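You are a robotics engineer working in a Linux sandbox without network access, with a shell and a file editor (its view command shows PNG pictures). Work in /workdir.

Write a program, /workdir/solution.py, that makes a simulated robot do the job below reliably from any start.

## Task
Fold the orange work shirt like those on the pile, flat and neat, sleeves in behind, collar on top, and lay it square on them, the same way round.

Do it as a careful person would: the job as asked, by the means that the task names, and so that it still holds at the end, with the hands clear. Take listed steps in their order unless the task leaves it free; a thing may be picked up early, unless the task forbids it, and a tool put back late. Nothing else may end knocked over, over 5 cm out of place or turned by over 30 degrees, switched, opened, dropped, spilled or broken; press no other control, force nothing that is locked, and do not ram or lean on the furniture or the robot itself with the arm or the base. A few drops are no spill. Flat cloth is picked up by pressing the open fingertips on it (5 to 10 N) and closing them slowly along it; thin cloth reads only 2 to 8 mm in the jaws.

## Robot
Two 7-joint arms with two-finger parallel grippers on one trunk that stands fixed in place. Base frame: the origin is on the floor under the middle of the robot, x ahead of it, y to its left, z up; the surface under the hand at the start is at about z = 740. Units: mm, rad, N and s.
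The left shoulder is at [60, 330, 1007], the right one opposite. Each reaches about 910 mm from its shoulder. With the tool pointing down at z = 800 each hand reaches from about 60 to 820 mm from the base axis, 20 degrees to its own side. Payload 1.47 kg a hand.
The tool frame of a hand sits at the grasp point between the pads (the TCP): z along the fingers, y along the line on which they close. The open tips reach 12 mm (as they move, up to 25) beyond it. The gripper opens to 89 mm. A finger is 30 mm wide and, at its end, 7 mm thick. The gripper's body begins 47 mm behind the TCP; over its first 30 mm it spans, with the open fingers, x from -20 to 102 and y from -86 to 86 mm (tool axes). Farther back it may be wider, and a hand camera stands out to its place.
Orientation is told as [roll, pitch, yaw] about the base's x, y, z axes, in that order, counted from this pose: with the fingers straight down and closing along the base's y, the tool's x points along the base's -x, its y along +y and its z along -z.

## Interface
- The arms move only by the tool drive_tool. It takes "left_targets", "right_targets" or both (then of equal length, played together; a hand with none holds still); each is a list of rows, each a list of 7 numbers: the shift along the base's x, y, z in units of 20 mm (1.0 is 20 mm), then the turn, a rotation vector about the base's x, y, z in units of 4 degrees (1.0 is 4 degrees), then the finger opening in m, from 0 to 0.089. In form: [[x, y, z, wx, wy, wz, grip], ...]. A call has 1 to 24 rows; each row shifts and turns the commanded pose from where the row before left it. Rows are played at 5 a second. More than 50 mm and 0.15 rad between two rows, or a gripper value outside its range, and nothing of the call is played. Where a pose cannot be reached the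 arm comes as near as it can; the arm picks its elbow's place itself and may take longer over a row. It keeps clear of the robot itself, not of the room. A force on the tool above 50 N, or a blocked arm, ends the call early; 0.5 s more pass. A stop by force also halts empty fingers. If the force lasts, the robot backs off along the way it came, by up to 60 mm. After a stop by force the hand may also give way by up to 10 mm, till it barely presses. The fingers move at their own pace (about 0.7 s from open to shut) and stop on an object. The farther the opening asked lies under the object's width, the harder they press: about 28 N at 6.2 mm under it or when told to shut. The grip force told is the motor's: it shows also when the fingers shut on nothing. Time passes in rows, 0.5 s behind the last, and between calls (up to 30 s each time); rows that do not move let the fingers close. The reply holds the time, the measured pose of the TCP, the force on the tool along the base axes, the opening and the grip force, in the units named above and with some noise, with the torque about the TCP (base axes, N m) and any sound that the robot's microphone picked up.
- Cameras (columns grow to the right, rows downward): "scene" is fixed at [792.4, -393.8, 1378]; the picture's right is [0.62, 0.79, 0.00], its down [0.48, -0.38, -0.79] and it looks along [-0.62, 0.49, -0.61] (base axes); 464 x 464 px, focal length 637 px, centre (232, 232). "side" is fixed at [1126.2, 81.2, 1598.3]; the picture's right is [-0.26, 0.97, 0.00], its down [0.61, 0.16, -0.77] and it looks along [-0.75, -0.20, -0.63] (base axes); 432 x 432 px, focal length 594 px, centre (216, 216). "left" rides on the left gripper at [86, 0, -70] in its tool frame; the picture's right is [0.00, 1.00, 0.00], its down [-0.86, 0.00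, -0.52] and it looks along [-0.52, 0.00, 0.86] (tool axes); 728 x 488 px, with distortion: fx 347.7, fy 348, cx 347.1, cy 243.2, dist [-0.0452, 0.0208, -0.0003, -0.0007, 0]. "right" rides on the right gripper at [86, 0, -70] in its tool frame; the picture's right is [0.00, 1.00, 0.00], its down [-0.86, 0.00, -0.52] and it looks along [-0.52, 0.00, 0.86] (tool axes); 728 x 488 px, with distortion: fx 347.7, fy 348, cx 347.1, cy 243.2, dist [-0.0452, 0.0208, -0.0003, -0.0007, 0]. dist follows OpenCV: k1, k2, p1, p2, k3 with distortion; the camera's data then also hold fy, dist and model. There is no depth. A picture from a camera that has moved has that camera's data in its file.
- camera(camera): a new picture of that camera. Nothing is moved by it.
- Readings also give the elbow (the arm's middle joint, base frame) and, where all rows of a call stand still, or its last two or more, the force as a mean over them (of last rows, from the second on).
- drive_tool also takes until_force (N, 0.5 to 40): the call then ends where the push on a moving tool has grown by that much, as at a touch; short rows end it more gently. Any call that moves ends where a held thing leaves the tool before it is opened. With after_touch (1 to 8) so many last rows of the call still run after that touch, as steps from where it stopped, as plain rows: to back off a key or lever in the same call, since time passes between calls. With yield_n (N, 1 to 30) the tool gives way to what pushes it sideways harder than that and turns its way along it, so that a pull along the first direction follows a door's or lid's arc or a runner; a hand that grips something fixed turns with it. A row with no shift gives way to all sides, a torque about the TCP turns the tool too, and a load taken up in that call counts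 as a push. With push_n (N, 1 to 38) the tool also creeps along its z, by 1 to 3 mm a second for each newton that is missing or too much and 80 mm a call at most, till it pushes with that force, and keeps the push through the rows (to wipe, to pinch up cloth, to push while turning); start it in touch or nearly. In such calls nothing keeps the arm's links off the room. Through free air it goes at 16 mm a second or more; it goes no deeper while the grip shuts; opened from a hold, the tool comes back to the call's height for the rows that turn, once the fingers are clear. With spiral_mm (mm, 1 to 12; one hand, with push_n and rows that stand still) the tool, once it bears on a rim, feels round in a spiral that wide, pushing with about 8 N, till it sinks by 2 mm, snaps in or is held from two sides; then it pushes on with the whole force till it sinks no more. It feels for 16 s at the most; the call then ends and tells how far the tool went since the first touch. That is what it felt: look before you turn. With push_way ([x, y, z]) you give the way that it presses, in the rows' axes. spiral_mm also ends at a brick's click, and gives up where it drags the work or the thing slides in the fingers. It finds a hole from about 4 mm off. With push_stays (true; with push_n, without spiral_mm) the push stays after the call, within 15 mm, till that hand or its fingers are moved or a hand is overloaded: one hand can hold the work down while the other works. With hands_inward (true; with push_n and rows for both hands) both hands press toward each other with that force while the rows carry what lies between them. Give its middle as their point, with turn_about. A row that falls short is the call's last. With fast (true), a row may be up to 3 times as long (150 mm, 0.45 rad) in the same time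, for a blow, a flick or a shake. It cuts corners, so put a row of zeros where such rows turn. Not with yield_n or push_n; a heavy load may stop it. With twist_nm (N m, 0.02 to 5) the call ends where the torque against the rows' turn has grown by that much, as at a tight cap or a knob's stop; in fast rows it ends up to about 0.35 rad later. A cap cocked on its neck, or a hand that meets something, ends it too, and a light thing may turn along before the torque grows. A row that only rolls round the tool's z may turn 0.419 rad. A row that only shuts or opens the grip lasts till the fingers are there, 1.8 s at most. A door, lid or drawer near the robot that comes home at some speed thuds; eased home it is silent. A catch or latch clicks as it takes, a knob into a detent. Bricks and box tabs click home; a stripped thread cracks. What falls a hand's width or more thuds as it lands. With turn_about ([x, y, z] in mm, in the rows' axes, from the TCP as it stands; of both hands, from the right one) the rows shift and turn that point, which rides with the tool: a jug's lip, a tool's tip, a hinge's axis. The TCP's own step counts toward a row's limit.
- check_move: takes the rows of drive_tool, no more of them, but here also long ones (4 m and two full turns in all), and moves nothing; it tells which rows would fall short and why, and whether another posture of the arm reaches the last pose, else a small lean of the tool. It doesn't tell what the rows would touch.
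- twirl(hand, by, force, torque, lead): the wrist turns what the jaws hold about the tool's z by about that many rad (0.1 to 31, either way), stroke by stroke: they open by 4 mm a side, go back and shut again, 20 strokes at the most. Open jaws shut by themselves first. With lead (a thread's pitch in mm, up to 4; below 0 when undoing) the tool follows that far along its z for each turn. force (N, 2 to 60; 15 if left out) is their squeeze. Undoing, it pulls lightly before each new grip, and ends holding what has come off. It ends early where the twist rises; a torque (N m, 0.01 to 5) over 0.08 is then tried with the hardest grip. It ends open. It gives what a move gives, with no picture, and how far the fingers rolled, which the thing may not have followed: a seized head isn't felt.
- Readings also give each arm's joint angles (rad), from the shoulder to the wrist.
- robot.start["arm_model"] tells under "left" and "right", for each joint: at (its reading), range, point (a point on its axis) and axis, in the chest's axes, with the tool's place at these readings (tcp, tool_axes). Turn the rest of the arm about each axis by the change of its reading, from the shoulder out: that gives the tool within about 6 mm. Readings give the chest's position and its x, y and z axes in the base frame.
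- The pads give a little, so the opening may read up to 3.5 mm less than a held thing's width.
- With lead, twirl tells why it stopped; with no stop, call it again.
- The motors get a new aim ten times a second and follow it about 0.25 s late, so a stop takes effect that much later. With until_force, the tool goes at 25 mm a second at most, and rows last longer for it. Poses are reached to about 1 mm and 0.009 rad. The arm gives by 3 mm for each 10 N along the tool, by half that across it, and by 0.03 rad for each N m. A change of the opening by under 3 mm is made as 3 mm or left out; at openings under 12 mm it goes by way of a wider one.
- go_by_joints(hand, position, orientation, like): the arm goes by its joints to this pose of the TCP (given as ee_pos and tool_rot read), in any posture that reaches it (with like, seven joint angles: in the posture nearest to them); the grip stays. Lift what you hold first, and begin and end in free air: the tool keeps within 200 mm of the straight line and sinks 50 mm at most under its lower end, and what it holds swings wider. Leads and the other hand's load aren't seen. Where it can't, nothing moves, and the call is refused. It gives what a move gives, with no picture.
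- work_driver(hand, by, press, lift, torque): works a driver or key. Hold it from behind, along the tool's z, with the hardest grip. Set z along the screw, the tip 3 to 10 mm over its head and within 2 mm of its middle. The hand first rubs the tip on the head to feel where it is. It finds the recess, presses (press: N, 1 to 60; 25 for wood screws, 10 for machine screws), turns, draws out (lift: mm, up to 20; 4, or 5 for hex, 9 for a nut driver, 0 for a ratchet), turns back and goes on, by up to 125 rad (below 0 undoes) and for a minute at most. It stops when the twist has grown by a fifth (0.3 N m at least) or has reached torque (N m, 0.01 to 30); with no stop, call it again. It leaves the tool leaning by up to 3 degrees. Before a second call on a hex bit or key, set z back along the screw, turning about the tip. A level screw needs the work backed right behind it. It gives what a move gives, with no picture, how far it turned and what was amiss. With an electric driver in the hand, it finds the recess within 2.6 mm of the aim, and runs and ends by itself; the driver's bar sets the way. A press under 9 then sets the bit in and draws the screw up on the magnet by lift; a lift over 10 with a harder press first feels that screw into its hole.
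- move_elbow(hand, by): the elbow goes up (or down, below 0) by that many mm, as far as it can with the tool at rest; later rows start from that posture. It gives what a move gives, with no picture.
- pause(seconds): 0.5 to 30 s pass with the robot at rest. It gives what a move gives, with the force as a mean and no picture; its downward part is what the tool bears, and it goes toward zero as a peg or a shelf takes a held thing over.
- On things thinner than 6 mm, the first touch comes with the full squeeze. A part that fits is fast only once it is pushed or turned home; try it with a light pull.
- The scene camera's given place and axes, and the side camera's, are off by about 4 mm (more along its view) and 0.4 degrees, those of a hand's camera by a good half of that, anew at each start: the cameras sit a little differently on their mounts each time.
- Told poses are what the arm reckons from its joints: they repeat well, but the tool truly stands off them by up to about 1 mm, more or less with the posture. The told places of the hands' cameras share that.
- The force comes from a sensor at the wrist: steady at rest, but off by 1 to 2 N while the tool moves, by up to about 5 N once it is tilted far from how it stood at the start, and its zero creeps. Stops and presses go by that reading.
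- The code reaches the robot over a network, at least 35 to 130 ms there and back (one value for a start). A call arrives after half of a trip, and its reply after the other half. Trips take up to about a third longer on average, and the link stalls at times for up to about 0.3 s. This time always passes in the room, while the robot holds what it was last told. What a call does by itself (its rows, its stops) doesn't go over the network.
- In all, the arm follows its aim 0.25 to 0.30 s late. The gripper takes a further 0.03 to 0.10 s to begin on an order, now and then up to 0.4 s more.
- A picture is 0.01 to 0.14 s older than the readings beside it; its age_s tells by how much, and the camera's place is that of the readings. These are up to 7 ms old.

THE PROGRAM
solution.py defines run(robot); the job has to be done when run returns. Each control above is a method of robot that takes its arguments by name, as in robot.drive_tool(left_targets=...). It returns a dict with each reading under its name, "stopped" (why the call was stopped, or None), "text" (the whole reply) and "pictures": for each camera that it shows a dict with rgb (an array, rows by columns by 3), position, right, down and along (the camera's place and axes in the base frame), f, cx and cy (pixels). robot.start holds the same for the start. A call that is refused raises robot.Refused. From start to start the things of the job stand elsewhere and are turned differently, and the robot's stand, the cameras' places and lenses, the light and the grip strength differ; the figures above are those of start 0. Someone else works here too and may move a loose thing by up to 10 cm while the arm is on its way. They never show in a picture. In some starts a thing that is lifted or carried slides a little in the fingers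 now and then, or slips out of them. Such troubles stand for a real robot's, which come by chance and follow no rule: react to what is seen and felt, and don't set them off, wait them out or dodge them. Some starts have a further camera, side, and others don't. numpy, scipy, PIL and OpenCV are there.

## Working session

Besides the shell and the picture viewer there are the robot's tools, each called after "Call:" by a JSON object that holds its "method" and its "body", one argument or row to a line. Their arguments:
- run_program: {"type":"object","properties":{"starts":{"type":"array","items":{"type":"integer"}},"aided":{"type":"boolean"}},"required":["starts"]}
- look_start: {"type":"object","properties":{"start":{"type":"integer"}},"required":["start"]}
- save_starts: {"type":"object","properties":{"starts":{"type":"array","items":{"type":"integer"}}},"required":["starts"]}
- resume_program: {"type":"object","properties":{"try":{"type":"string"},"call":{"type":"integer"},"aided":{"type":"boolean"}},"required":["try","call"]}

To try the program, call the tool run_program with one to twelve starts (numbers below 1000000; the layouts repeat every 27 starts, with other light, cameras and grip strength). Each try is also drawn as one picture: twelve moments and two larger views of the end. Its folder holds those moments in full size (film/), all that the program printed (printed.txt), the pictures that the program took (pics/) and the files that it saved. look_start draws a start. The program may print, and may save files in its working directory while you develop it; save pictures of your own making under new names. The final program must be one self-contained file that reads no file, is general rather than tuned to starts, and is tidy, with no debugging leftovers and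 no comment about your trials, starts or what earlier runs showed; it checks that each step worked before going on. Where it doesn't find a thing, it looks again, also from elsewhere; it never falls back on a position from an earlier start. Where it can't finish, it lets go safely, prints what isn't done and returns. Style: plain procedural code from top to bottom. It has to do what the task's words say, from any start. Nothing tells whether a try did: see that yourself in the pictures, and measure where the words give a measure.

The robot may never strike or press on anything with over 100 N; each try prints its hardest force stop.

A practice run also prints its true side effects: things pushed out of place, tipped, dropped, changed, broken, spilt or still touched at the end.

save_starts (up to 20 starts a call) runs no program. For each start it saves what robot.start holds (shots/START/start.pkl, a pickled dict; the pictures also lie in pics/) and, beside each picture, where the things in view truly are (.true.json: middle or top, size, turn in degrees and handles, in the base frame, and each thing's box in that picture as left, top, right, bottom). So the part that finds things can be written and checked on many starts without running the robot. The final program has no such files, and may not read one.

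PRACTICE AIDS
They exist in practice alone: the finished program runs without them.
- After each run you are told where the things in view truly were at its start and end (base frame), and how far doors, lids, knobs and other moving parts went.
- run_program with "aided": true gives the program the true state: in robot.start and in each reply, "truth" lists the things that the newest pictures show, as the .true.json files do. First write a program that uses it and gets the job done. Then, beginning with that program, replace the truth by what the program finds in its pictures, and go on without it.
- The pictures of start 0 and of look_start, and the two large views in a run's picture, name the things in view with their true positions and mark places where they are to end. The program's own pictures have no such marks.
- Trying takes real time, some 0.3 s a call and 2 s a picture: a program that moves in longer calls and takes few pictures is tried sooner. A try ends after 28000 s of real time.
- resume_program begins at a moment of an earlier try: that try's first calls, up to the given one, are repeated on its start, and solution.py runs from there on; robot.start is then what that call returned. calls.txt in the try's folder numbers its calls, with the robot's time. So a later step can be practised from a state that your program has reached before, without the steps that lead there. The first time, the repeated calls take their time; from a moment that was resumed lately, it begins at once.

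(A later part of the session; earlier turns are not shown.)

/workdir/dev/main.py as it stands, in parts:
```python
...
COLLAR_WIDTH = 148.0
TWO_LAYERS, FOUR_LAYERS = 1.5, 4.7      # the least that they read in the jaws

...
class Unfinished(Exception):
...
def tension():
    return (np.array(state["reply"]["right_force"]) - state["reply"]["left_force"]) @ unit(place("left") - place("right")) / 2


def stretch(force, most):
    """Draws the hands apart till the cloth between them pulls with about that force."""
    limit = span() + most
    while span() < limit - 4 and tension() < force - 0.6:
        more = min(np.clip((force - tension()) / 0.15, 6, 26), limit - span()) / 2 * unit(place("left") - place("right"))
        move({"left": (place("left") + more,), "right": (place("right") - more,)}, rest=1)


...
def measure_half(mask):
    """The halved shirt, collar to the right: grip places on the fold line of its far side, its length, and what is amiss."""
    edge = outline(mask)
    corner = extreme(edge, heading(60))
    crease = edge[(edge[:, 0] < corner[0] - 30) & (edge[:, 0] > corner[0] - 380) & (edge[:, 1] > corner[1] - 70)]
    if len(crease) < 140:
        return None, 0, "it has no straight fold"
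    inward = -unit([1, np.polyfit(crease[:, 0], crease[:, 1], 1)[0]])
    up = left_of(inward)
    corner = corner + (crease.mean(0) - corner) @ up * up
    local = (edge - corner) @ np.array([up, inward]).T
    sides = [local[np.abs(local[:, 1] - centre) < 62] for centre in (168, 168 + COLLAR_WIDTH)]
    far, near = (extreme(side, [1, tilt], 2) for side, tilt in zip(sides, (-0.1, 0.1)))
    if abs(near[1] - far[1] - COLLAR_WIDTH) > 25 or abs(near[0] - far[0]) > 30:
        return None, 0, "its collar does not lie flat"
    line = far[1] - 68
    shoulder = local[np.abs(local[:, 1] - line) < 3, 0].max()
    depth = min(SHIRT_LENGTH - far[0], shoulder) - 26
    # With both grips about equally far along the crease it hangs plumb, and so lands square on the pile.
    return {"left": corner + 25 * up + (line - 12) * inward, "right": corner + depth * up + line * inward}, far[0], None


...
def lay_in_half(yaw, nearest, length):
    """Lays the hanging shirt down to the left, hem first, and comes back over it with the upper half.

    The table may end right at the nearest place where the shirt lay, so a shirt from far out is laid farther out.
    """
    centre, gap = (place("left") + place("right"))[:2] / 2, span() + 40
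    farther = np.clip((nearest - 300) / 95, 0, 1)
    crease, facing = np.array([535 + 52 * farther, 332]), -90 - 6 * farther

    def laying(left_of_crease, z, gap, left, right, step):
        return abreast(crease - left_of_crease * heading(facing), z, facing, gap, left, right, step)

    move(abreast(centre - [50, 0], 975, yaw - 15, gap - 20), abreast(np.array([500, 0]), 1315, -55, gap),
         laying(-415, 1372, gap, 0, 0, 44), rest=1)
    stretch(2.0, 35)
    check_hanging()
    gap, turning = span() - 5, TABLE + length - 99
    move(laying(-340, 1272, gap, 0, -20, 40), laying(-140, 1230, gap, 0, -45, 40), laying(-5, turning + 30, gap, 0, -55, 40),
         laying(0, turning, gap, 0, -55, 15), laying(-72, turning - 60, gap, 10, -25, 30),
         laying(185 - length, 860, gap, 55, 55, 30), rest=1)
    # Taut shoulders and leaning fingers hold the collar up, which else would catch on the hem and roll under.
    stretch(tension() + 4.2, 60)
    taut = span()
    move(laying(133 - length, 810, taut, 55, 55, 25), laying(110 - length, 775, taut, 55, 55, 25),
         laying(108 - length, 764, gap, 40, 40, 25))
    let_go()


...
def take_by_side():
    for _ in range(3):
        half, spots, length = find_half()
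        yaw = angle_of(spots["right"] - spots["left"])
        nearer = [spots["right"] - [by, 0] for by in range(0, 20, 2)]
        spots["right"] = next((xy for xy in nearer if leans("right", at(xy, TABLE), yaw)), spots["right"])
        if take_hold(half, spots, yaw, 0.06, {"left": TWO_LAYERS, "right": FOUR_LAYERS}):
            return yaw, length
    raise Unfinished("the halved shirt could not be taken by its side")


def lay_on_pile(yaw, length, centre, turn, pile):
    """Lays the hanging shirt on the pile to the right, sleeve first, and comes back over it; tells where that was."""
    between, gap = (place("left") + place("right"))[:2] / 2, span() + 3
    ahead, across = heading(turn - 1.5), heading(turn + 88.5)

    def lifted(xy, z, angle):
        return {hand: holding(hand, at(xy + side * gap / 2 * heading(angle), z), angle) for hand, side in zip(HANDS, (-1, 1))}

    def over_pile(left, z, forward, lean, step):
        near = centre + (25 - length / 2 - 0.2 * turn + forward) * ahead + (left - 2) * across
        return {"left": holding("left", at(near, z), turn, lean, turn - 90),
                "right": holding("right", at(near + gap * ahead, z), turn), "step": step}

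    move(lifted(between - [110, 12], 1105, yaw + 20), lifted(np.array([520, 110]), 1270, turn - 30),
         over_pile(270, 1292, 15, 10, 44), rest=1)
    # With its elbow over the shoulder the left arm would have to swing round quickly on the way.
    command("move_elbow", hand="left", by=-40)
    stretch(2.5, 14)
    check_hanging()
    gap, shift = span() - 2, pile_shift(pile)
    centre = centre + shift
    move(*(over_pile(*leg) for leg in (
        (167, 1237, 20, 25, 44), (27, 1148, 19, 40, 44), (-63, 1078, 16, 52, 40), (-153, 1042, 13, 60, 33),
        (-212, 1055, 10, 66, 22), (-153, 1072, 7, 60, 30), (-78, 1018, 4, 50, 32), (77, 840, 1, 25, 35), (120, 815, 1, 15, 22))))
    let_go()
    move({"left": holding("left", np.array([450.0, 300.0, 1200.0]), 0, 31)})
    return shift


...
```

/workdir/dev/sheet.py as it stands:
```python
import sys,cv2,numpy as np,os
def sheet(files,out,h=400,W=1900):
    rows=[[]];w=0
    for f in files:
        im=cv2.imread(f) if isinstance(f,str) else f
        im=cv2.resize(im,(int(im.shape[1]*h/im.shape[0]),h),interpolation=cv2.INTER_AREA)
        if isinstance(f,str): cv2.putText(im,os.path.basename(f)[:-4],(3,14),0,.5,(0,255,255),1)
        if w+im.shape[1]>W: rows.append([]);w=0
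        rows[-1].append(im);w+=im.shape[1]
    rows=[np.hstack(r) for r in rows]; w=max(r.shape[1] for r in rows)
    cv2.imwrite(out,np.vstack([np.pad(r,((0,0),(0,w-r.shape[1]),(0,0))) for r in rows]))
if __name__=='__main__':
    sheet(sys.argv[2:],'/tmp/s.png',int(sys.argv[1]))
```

```bash
cd /workdir && for r in runs/040_start1086 runs/035_start1081 runs/035_start1085 runs/035_start1090 runs/030_start13 runs/035_start1080; do echo $r; awk '/measure_half/{c++} c>=2{print} /pile_shift/{exit} /measure_folded/{exit}' $r/log.txt | grep -E "^#|measure" | sed 's/ J[-0-9.,]*//g' | cut -c1-150 | sed -n '1p;4,12p'; done
```

```text
runs/040_start1086
   measure_half -> [{'left': [693, 327], 'right': [673, 73]}, 355.2, None]
#48 d13 t=95.4/786 l[694, 326, 770] F[-0.7, -0.4, 6.9] w6.0 r[674, 71, 771] F[-1.2, -0.2, 7.7] w7.5 
#49 d3 t=97.6/827 l[673, 326, 845] F[-0.5, -0.3, -0.1] w5.7 r[652, 68, 843] F[-0.3, 0.0, 0.1] w6.9 
#50 d21 t=102.5/977 l[382, 48, 1316] F[0.8, -0.4, 0.1] w5.7 r[625, 23, 1311] F[-2.0, -1.0, -0.7] w4.8 
#51 m0 t=104.3/1019 l[381, 47, 1316] F[0.9, -0.4, 0.3] w5.7 r[625, 23, 1311] F[-2.1, -1.1, -0.7] w4.8 
#52 d2 t=105.3/1034 l[379, 47, 1316] F[1.9, -0.6, 0.1] w5.7 r[628, 23, 1311] F[-3.4, -1.1, -0.6] w4.8 
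runs/035_start1081
   measure_half -> [{'left': [687, 325], 'right': [667, 63]}, 347.2, None]
#50 d13 t=91.3/853 l[688, 325, 770] F[-0.5, 0.2, 6.6] w7.5 r[668, 62, 770] F[-0.2, -0.6, 7.0] w4.8 
#51 d3 t=92.5/876 l[666, 326, 846] F[-0.1, -0.5, 0.0] w7.1 r[647, 60, 843] F[0.3, 0.2, -0.2] w4.8 
#52 d21 t=97.3/955 l[416, 55, 1317] F[1.3, -0.5, -0.1] w6.8 r[666, 26, 1308] F[-1.0, 0.1, -0.1] w4.8 
#53 d2 t=98.3/968 l[413, 55, 1316] F[3.1, -0.8, -0.3] w6.8 r[670, 25, 1309] F[-2.2, 0.3, -0.1] w4.8 
runs/035_start1085
   measure_half -> [{'left': [678, 321], 'right': [672, 62]}, 349.7, None]
#49 d13 t=94.6/927 l[678, 322, 769] F[-1.0, -0.1, 7.4] w6.0 r[672, 61, 771] F[-0.3, -0.7, 7.5] w6.4 
#50 d3 t=95.8/951 l[658, 322, 845] F[0.0, -0.3, -0.6] w5.6 r[651, 60, 845] F[-0.2, -0.2, -0.1] w6.0 
#51 d21 t=100.7/1035 l[384, 57, 1317] F[1.1, 0.0, -0.8] w5.6 r[631, 29, 1310] F[-0.4, 0.5, -1.0] w6.0 
#52 d2 t=101.6/1050 l[379, 57, 1317] F[2.7, 0.0, -1.2] w5.6 r[636, 29, 1310] F[-2.4, 0.6, -0.4] w6.0 
runs/035_start1090
   measure_half -> [{'left': [684, 335], 'right': [671, 88]}, 361.6, None]
#48 d13 t=88.9/948 l[685, 334, 770] F[0.9, 0.0, 6.6] w6.9 r[672, 82, 771] F[-0.1, 0.0, 7.5] w7.1 
#49 d3 t=90.2/973 l[664, 335, 846] F[0.3, 0.0, -0.1] w6.0 r[651, 81, 844] F[-0.1, 0.3, -0.5] w6.9 
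#50 d21 t=95.2/1064 l[426, 52, 1317] F[1.6, 0.2, -0.7] w5.2 r[662, 27, 1309] F[-1.1, 0.1, -0.6] w6.9 
#51 d2 t=96.2/1081 l[423, 52, 1316] F[2.6, -0.1, -0.2] w5.2 r[666, 27, 1309] F[-2.7, 0.0, -0.4] w6.9 
runs/030_start13
   measure_half -> [{'left': [691, 340], 'right': [669, 76]}, [356, 174], [355, 322], 323.2]
#48 d13 t=96.3/688 l[692, 339, 770] F[-0.9, 0.0, 6.9] w6.6 r[670, 73, 770] F[-0.4, -0.1, 7.1] w5.5 
#49 d3 t=97.7/712 l[672, 340, 844] F[-0.2, -0.1, -0.7] w6.6 r[648, 71, 843] F[-0.1, 0.3, -0.5] w5.1 
#50 d21 t=102.6/790 l[422, 52, 1316] F[1.7, -0.3, -1.3] w6.2 r[676, 29, 1309] F[-1.6, -0.6, -1.1] w5.1 
#51 d2 t=103.7/803 l[420, 52, 1316] F[2.9, -0.2, -1.5] w6.2 r[678, 30, 1308] F[-2.4, -0.7, -1.3] w5.1 
#53 d24 t=110.2/912 l[399, -239, 985] F[-0.1, -0.6, -0.4] w6.2 r[671, -264, 993] F[-0.3, -0.2, -0.6] w5.1 
#54 d8 t=112.5/950 l[402, -97, 840] F[-0.1, -1.6, 1.5] w6.2 r[672, -111, 840] F[-0.4, -1.2, 0.4] w5.1 
#55 d4 t=115.0/974 l[402, -96, 949] F[-0.1, 0.0, -0.4] w32.4 r[672, -110, 949] F[-0.1, -0.2, -0.2] w32.0 
#56 d12 t=118.1/976 l[437, 300, 1221] F[-0.2, -0.6, 0.1] w32.4 
#57 d8 t=120.4/979 r[494, -226, 1220] F[0.5, -0.1, -1.0] w88.5 
runs/035_start1080
   measure_half -> [{'left': [682, 334], 'right': [674, 82]}, 357.6, None]
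#51 d13 t=95.6/918 l[682, 333, 768] F[-0.6, -0.5, 7.2] w7.7 r[675, 79, 771] F[-0.6, 0.6, 6.9] w6.7 
#52 d3 t=96.9/945 l[661, 334, 844] F[-0.1, 0.0, -0.4] w7.2 r[654, 77, 845] F[-0.3, 0.4, -0.4] w6.5 
#53 d21 t=101.8/1036 l[378, 53, 1316] F[1.6, -0.1, -0.8] w6.7 r[617, 26, 1311] F[-2.1, 0.3, -0.5] w6.0 
#54 d2 t=102.8/1052 l[376, 53, 1316] F[3.3, -0.1, -0.7] w6.7 r[620, 26, 1311] F[-3.4, 0.3, -0.5] w6.5 
```

```bash
cd /workdir && cp dev/main.py dev/main_043.py && python3 - <<'E'
s=open('dev/main.py').read()
def rep(a,b):
    global s
    assert s.count(a)==1,(a,s.count(a))
    s=s.replace(a,b)
rep("TWO_LAYERS, FOUR_LAYERS = 1.5, 4.7 ","TWO_LAYERS, FOUR_LAYERS = 1.5, 5.3 ")
rep("shoulder) - 26","shoulder) - 31")
rep("np.array([535 + 52 * farther, 332])","np.array([533 + 54 * farther, 326])")
rep("    stretch(2.0, 35)\n","    stretch(tension() + 1.8, 35)\n")
rep("TABLE + length - 99","TABLE + length - 94")
rep("laying(185 - length","laying(180 - length")
rep("laying(133 - length","laying(128 - length")
rep("laying(110 - length","laying(105 - length")
rep("laying(108 - length","laying(103 - length")
rep('''    for _ in range(3):
        half, spots''','''    for least in FOUR_LAYERS - np.array([0, 0.6, 0.6]):
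        half, spots''')
rep('''0.06, {"left": TWO_LAYERS, "right": FOUR_LAYERS}''','''0.068, {"left": TWO_LAYERS, "right": least}''')
rep("    stretch(2.5, 14)\n","    stretch(2.2, 10)\n")
open('dev/main.py','w').write(s)
E
cat dev/main.py dev/wrap.py > solution.py; python3 -c "import ast;ast.parse(open('solution.py').read())"
```

```text
(no output)
```

Call:
{"method": "run_program", "body": {
  "starts": [37,94,1086,1081,108,110,116,120,125,127,131,133],
  "aided": true
}}

```text
start 37: the program ran to its end; ended at 165 s after 83 calls; force stops 0; side effects: none; picture: runs/046_start37/film.png
truly, at the start (base frame, mm): orange work shirt middle [463.0, 65.0, 759.0], its own corners (two of the hem, then the upper outer ends) [[358.0, 292.0, 742.0], [404.0, -153.0, 745.0], [569.0, -104.0, 741.0], [460.0, 265.0, 741.0]], the middle of its top edge [572.0, 55.0, 742.0], 37% lying open
truly, at the end (base frame, mm): orange work shirt middle [591.0, -430.0, 809.0], its own corners (two of the hem, then the upper outer ends) [[710.0, -414.0, 800.0], [725.0, -473.0, 803.0], [665.0, -368.0, 800.0], [636.0, -472.0, 807.0]], the middle of its top edge [779.0, -430.0, 801.0], 30% lying open; folded orange work shirt middle [598.0, -435.0, 789.0], turned -91.0 degrees
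   measure_half -> [{'left': [682, 327], 'right': [666, 87]}, 363.2, None]
   measure_half -> [{'left': [684, 327], 'right': [667, 86]}, 363.1, None]
   pile_shift -> [0, 0]
   measure_folded -> [[-4, 0, 14, 8], -1.2, 142.0]

start 94: the program ran to its end; ended at 153 s after 86 calls; force stops 0; side effects: none; picture: runs/046_start94/film.png
truly, at the start (base frame, mm): orange work shirt middle [455.0, 110.0, 759.0], its own corners (two of the hem, then the upper outer ends) [[394.0, 352.0, 742.0], [357.0, -93.0, 745.0], [529.0, -75.0, 741.0], [489.0, 307.0, 741.0]], the middle of its top edge [561.0, 81.0, 742.0], 37% lying open
truly, at the end (base frame, mm): orange work shirt middle [550.0, -438.0, 810.0], its own corners (two of the hem, then the upper outer ends) [[666.0, -379.0, 801.0], [686.0, -442.0, 803.0], [589.0, -350.0, 800.0], [621.0, -466.0, 808.0]], the middle of its top edge [729.0, -392.0, 800.0], 29% lying open; folded orange work shirt middle [568.0, -435.0, 789.0], turned -73.0 degrees
   measure_half -> [{'left': [691, 313], 'right': [667, 69]}, 359.3, None]
   measure_half -> [{'left': [690, 313], 'right': [666, 70]}, 359.7, None]
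   pile_shift -> [0, 0]
   measure_folded -> [[12, 0, 8, 8], -11.5, 149.0]

start 1086: the program ran to its end; ended at 162 s after 84 calls; force stops 0; side effects: none; picture: runs/046_start1086/film.png
truly, at the start (base frame, mm): orange work shirt middle [421.0, 74.0, 759.0], its own corners (two of the hem, then the upper outer ends) [[362.0, 317.0, 742.0], [322.0, -128.0, 745.0], [494.0, -111.0, 741.0], [457.0, 271.0, 741.0]], the middle of its top edge [526.0, 44.0, 742.0], 37% lying open
truly, at the end (base frame, mm): orange work shirt middle [493.0, -511.0, 810.0], its own corners (two of the hem, then the upper outer ends) [[616.0, -462.0, 800.0], [631.0, -520.0, 802.0], [542.0, -433.0, 800.0], [554.0, -541.0, 807.0]], the middle of its top edge [670.0, -468.0, 800.0], 29% lying open
   measure_half -> [{'left': [680, 320], 'right': [669, 73]}, 357.4, None]
   measure_half -> [{'left': [680, 319], 'right': [670, 72]}, 357.1, None]
   pile_shift -> [0, 0]
   measure_folded -> [[0, 4, 12, 4], -2.0, 146.0]

start 1081: the program ran to its end; ended at 158 s after 88 calls; force stops 0; side effects: none; picture: runs/046_start1081/film.png
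truly, at the start (base frame, mm): orange work shirt middle [405.0, -105.0, 759.0], its own corners (two of the hem, then the upper outer ends) [[355.0, 140.0, 742.0], [298.0, -304.0, 745.0], [470.0, -293.0, 741.0], [448.0, 90.0, 741.0]], the middle of its top edge [509.0, -139.0, 742.0], 37% lying open
truly, at the end (base frame, mm): orange work shirt middle [534.0, -627.0, 810.0], its own corners (two of the hem, then the upper outer ends) [[661.0, -567.0, 800.0], [668.0, -624.0, 800.0], [579.0, -549.0, 800.0], [584.0, -656.0, 807.0]], the middle of its top edge [709.0, -577.0, 800.0], 29% lying open; folded orange work shirt middle [548.0, -624.0, 789.0], turned -74.0 degrees
   measure_half -> [{'left': [683, 313], 'right': [668, 59]}, 350.0, None]
   measure_half -> [{'left': [682, 313], 'right': [667, 59]}, 350.1, None]
   pile_shift -> [0, 0]
   measure_folded -> [[4, 3, 12, 4], -2.3, 146.9]

start 108: the program ran to its end; ended at 164 s after 88 calls; force stops 0; side effects: none; picture: runs/046_start108/film.png
truly, at the start (base frame, mm): orange work shirt middle [408.0, -37.0, 759.0], its own corners (two of the hem, then the upper outer ends) [[287.0, 182.0, 742.0], [366.0, -258.0, 745.0], [527.0, -197.0, 741.0], [391.0, 163.0, 741.0]], the middle of its top edge [518.0, -38.0, 742.0], 37% lying open
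truly, at the end (base frame, mm): orange work shirt middle [498.0, -608.0, 810.0], its own corners (two of the hem, then the upper outer ends) [[618.0, -581.0, 800.0], [630.0, -636.0, 802.0], [544.0, -532.0, 800.0], [565.0, -639.0, 809.0]], the middle of its top edge [682.0, -595.0, 800.0], 29% lying open
   measure_half -> [{'left': [677, 323], 'right': [669, 80]}, 360.6, None]
   measure_half -> [{'left': [677, 323], 'right': [669, 80]}, 360.5, None]
   pile_shift -> [0, 0]
   measure_folded -> [[4, 3, 16, 2], -8.5, 146.1]

start 110: the program ran to its end; ended at 159 s after 88 calls; force stops 0; side effects: none; picture: runs/046_start110/film.png
truly, at the start (base frame, mm): orange work shirt middle [397.0, -33.0, 759.0], its own corners (two of the hem, then the upper outer ends) [[317.0, 204.0, 742.0], [316.0, -243.0, 745.0], [485.0, -211.0, 741.0], [415.0, 167.0, 741.0]], the middle of its top edge [504.0, -53.0, 742.0], 37% lying open; folded orange work shirt middle [469.0, -537.0, 789.0], turned -93.0 degrees; folded orange work shirt middle [482.0, -532.0, 769.0], turned -92.0 degrees
truly, at the end (base frame, mm): orange work shirt middle [449.0, -540.0, 810.0], its own corners (two of the hem, then the upper outer ends) [[586.0, -531.0, 800.0], [567.0, -594.0, 805.0], [498.0, -487.0, 801.0], [498.0, -575.0, 816.0]], the middle of its top edge [631.0, -549.0, 800.0], 29% lying open; folded orange work shirt middle [466.0, -539.0, 789.0], turned -93.0 degrees
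   measure_half -> [{'left': [672, 311], 'right': [659, 64]}, 357.2, None]
   measure_half -> [{'left': [670, 311], 'right': [659, 65]}, 357.8, None]
   pile_shift -> [0, 0]
   measure_folded -> [[7, 6, 6, 7], -5.1, 147.0]

start 116: the program ran to its end; ended at 154 s after 82 calls; force stops 0; side effects: none; picture: runs/046_start116/film.png
truly, at the start (base frame, mm): orange work shirt middle [544.0, 87.0, 759.0], its own corners (two of the hem, then the upper outer ends) [[520.0, 336.0, 742.0], [418.0, -99.0, 745.0], [590.0, -106.0, 741.0], [607.0, 277.0, 741.0]], the middle of its top edge [644.0, 43.0, 742.0], 37% lying open; folded orange work shirt middle [570.0, -438.0, 789.0], turned -101.0 degrees; folded orange work shirt middle [582.0, -439.0, 769.0], turned -100.0 degrees; folded orange work shirt middle [575.0, -441.0, 749.0], turned -103.0 degrees
truly, at the end (base frame, mm): orange work shirt middle [554.0, -446.0, 810.0], its own corners (two of the hem, then the upper outer ends) [[670.0, -470.0, 801.0], [670.0, -531.0, 803.0], [626.0, -403.0, 800.0], [605.0, -503.0, 805.0]], the middle of its top edge [737.0, -475.0, 801.0], 30% lying open; folded orange work shirt middle [567.0, -444.0, 789.0], turned -100.0 degrees
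   measure_half -> [{'left': [724, 313], 'right': [692, 73]}, 362.9, None]
   measure_half -> [{'left': [725, 313], 'right': [692, 74]}, 363.2, None]
   pile_shift -> [0, 0]
   measure_folded -> [[7, 7, 12, 1], 0.1, 141.7]

start 120: the program ran to its end; ended at 65 s after 31 calls; force stops 0; side effects: none; picture: runs/046_start120/film.png
truly, at the start (base frame, mm): orange work shirt middle [579.0, 85.0, 759.0], its own corners (two of the hem, then the upper outer ends) [[560.0, 335.0, 742.0], [448.0, -98.0, 745.0], [620.0, -110.0, 741.0], [646.0, 274.0, 741.0]], the middle of its top edge [677.0, 38.0, 742.0], 37% lying open; folded orange work shirt middle [601.0, -459.0, 789.0], turned -89.0 degrees; folded orange work shirt middle [611.0, -450.0, 769.0], turned -88.0 degrees; folded orange work shirt middle [608.0, -459.0, 749.0], turned -91.0 degrees
truly, at the end (base frame, mm): orange work shirt middle [573.0, 220.0, 749.0], its own corners (two of the hem, then the upper outer ends) [[802.0, 44.0, 742.0], [348.0, 98.0, 732.0], [382.0, 231.0, 746.0], [755.0, 142.0, 745.0]], the middle of its top edge [559.0, 91.0, 746.0], 46% lying open
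#26 d2 t=53.9/658 l[772, 153, 872] F[-2.0, 0.4, -0.1] w3.1 J-0.4,1.4,1.2,0.8,-0.3,1.2,-1.6 r[361, 188, 881] F[2.2, -0.3, -0.3] w3.7 J1.3,0.9,-0.2,1.0,-0.3,1.6,2.7 STOP stopped in row 2 (left hand): the arm was blocked (arm near the other arm); the commanded 
Not done: a move failed: stopped in row 2 (left hand): the arm was blocked (arm near the other arm); the commanded pose is now the measured one

start 125: the program ran to its end; ended at 155 s after 83 calls; force stops 0; side effects: none; picture: runs/046_start125/film.png
truly, at the start (base frame, mm): orange work shirt middle [488.0, 48.0, 759.0], its own corners (two of the hem, then the upper outer ends) [[419.0, 288.0, 742.0], [396.0, -158.0, 745.0], [567.0, -135.0, 741.0], [516.0, 246.0, 741.0]], the middle of its top edge [594.0, 22.0, 742.0], 37% lying open; folded orange work shirt middle [473.0, -483.0, 789.0], turned -75.0 degrees; folded orange work shirt middle [479.0, -478.0, 769.0], turned -74.0 degrees; folded orange work shirt middle [476.0, -482.0, 749.0], turned -77.0 degrees
truly, at the end (base frame, mm): orange work shirt middle [464.0, -482.0, 809.0], its own corners (two of the hem, then the upper outer ends) [[581.0, -427.0, 801.0], [583.0, -503.0, 805.0], [508.0, -408.0, 800.0], [538.0, -510.0, 808.0]], the middle of its top edge [648.0, -427.0, 800.0], 30% lying open; folded orange work shirt middle [481.0, -480.0, 789.0], turned -74.0 degrees
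   measure_half -> [{'left': [706, 310], 'right': [681, 67]}, 360.3, None]
   measure_half -> [{'left': [705, 310], 'right': [681, 68]}, 361.0, None]
   pile_shift -> [0, 0]
   measure_folded -> [[11, -1, 16, 10], -5.3, 148.1]

start 127: the program ran to its end; ended at 164 s after 86 calls; force stops 0; side effects: none; picture: runs/046_start127/film.png
truly, at the start (base frame, mm): orange work shirt middle [386.0, -1.0, 759.0], its own corners (two of the hem, then the upper outer ends) [[270.0, 221.0, 742.0], [339.0, -221.0, 745.0], [501.0, -163.0, 741.0], [373.0, 199.0, 741.0]], the middle of its top edge [496.0, -5.0, 742.0], 37% lying open; folded orange work shirt middle [530.0, -524.0, 789.0], turned -99.0 degrees; folded orange work shirt middle [542.0, -527.0, 769.0], turned -98.0 degrees; folded orange work shirt middle [535.0, -529.0, 749.0], turned -101.0 degrees
truly, at the end (base frame, mm): orange work shirt middle [520.0, -516.0, 810.0], its own corners (two of the hem, then the upper outer ends) [[635.0, -516.0, 800.0], [629.0, -579.0, 805.0], [602.0, -472.0, 800.0], [576.0, -577.0, 809.0]], the middle of its top edge [708.0, -536.0, 800.0], 30% lying open; folded orange work shirt middle [533.0, -524.0, 789.0], turned -100.0 degrees
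   measure_half -> [{'left': [669, 326], 'right': [656, 88]}, 366.3, None]
   measure_half -> [{'left': [668, 326], 'right': [656, 88]}, 366.1, None]
   pile_shift -> [0, 0]
   measure_folded -> [[9, -5, 16, 10], 1.2, 133.8]

start 131: the program ran to its end; ended at 173 s after 88 calls; force stops 0; side effects: none; picture: runs/046_start131/film.png
truly, at the start (base frame, mm): orange work shirt middle [508.0, -92.0, 759.0], its own corners (two of the hem, then the upper outer ends) [[370.0, 116.0, 742.0], [483.0, -316.0, 745.0], [639.0, -242.0, 741.0], [475.0, 105.0, 741.0]], the middle of its top edge [617.0, -85.0, 742.0], 37% lying open; folded orange work shirt middle [650.0, -602.0, 789.0], turned -97.0 degrees; folded orange work shirt middle [662.0, -603.0, 769.0], turned -96.0 degrees; folded orange work shirt middle [655.0, -609.0, 749.0], turned -99.0 degrees
truly, at the end (base frame, mm): orange work shirt middle [622.0, -599.0, 810.0], its own corners (two of the hem, then the upper outer ends) [[747.0, -596.0, 800.0], [758.0, -661.0, 800.0], [698.0, -548.0, 801.0], [675.0, -632.0, 808.0]], the middle of its top edge [806.0, -620.0, 800.0], 29% lying open; folded orange work shirt middle [634.0, -603.0, 789.0], turned -97.0 degrees
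   measure_half -> [{'left': [681, 321], 'right': [667, 79]}, 361.8, None]
   measure_half -> [{'left': [682, 321], 'right': [667, 80]}, 362.5, None]
   pile_shift -> [0, 0]
   measure_folded -> [[-1, 0, 13, 9], 1.0, 147.4]

start 133: the program ran to its end; ended at 157 s after 87 calls; force stops 0; side effects: none; picture: runs/046_start133/film.png
truly, at the start (base frame, mm): orange work shirt middle [510.0, -37.0, 759.0], its own corners (two of the hem, then the upper outer ends) [[500.0, 213.0, 742.0], [372.0, -215.0, 745.0], [543.0, -233.0, 741.0], [584.0, 149.0, 741.0]], the middle of its top edge [607.0, -88.0, 742.0], 37% lying open; folded orange work shirt middle [429.0, -570.0, 789.0], turned -94.0 degrees; folded orange work shirt middle [441.0, -567.0, 769.0], turned -93.0 degrees; folded orange work shirt middle [435.0, -576.0, 749.0], turned -96.0 degrees
truly, at the end (base frame, mm): orange work shirt middle [422.0, -564.0, 810.0], its own corners (two of the hem, then the upper outer ends) [[546.0, -552.0, 802.0], [529.0, -614.0, 804.0], [498.0, -509.0, 800.0], [467.0, -619.0, 814.0]], the middle of its top edge [613.0, -575.0, 801.0], 30% lying open; folded orange work shirt middle [430.0, -570.0, 789.0], turned -94.0 degrees
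   measure_half -> [{'left': [697, 325], 'right': [681, 82]}, 360.5, None]
   measure_half -> [{'left': [696, 325], 'right': [680, 81]}, 359.2, None]
   pile_shift -> [0, 0]
   measure_folded -> [[-2, 0, 16, 11], -2.0, 141.9]
```

```bash
cd /workdir; python3 dev/half.py runs/046_*; python3 dev/hang.py runs/046_*; python3 dev/reg.py runs/046_*; python3 dev/fin.py runs/046_*
```

```text
run n wait gap0 gap1 T0 T1 wl wr pileL L hemfar hemnear
046_start108   3  2.0 363 383  0.3  1.6 3.4 3.0 353 361  57  28
046_start1081  3  2.0 355 373  0.5  2.1 3.7 3.7 354 350  53  38
046_start1086  3  2.0 361 379  1.3  3.0 3.6 4.5 352 357  53  52
046_start110   4  3.2 366 392 -1.0  0.7 5.3 4.3 358 357  37  71
046_start116   3  2.0 364 380  0.7  2.5 4.4 3.7 354 363  46  70
046_start125   3  2.0 356 375  1.1  2.5 4.0 2.8 357 360  42  69
046_start127   4  3.2 357 382  0.3  1.6 3.7 3.7 357 366  66  45
046_start131   4  3.1 361 388  0.2  1.9 3.5 4.5 353 362  48  41
046_start133   3  2.0 358 375  0.7  2.1 4.4 3.3 353 360  56  72
046_start37    3  2.2 366 385  0.7  1.9 3.6 3.1 354 363  59  45
046_start94    4  3.2 362 389  1.0  2.5 4.4 2.7 356 359  42  50
046_start131   L 362 wB 6.5 6.5 wA 6.5 T  3.8  3.6 gap+-1 hemnear   91   11 -332  farsleeve z -160  top 840 bn  -1
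046_start108   L 360 wB 6.8 6.8 wA 8.0 T  1.0  2.5 gap+ 8 hemnear   53   22 -351  farsleeve z -185  top 837 bn   4
046_start1081  L 350 wB 6.8 6.5 wA 7.1 T  1.2  2.5 gap+ 4 hemnear   41   31 -365  farsleeve z -190  top 837 bn   4
046_start110   L 358 wB 6.8 6.5 wA 6.8 T  1.6  3.0 gap+ 6 hemnear   48   23 -349  farsleeve z -190  top 839 bn   7
046_start116   L 363 wB 6.8 6.1 wA 6.5 T  1.9  1.7 gap+-1 hemnear   69   15 -332  farsleeve z -188  top 831 bn   7
046_start125   L 361 wB 6.8 6.8 wA 7.6 T  1.4  2.9 gap+ 5 hemnear   29   21 -350  farsleeve z -185  top 834 bn  11
046_start37    L 363 wB 6.8 6.8 wA 6.5 T  2.3  2.5 gap+ 0 hemnear   85   25 -345  farsleeve z -181  top 832 bn  -4
046_start94    L 360 wB 6.8 6.5 wA 6.8 T  1.6  1.7 gap+ 1 hemnear   56   29 -353  farsleeve z -183  top 845 bn  12
046_start1086  L 357 wB 6.9 6.9 wA 6.9 T  1.9  1.8 gap+ 0 hemnear   67   22 -351  farsleeve z -189  top 838 bn   0
046_start133   L 359 wB 7.0 6.7 wA 6.3 T  0.8  2.6 gap+ 8 hemnear   41   51 -342  farsleeve z -186  top 839 bn  -2
046_start127   L 366 wB 7.1 6.8 wA 6.5 T  1.8  3.2 gap+ 5 hemnear   57   42 -349  farsleeve z -185  top 842 bn   9
                 cre  line     L    dL    cw    Ai    Bu    px    py    pt    bn    br    bf    bl  coff    nr    nl    fr    fl  neck necky   top    ex    et
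046_start108     1.1   102   360    -5   150    90   268   506  -228    -1     4     3    16     2    -8  -179  -179   164   151   172    -7   837     2  -1.2
046_start94     -2.7   103   360    -5   145    90   269   556  -228     0    12     0     8     8   -12  -177  -175   160   140   166    -6   845     0  -1.0
046_start37     -1.1   108   363     1   146    96   266   560  -227    -1    -4     0    14     8    -1  -169  -173   175   155   179     8   832    -2  -1.2
046_start131    -0.6   108   362    -4   146    96   266   626  -244   -32    -1     0    13     9     1  -168  -175   160   149   172     5   840     4  -0.3
046_start125    -3.0   110   361    -8   148    98   268   503  -225    -1    11    -1    16    10    -5  -183  -177   159   163   175     5   834     1  -1.2
046_start133    -0.9   110   359    -4   145    98   270   507  -227    -2    -2     0    16    11    -2  -167  -171   170   158   182     8   839     1  -0.4
046_start1081   -0.6   112   350    -0   149   100   279   537  -226    -2     4     3    12     4    -2  -181  -178   158   148   168     2   837     3  -0.4
046_start1086    0.3   115   357    -3   146   103   272   506  -229     0     0     4    12     4    -2  -165  -181   167   144   171     4   838    -1  -2.0
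046_start127    -0.1   116   366    -4   147   104   263   523  -226    -6     9    -5    16    10     1  -179  -186   170   155   173    18   842     6  -0.5
046_start116    -4.9   117   363    -2   145   104   266   557  -232    -7     7     7    12     1     0  -181  -180   165   154   172    -0   831     0  -0.8
046_start110     0.1   119   358    -4   149   108   271   503  -231    -1     7     6     6     7    -5  -181  -172   149   150   165    -2   839     3  -0.2
```

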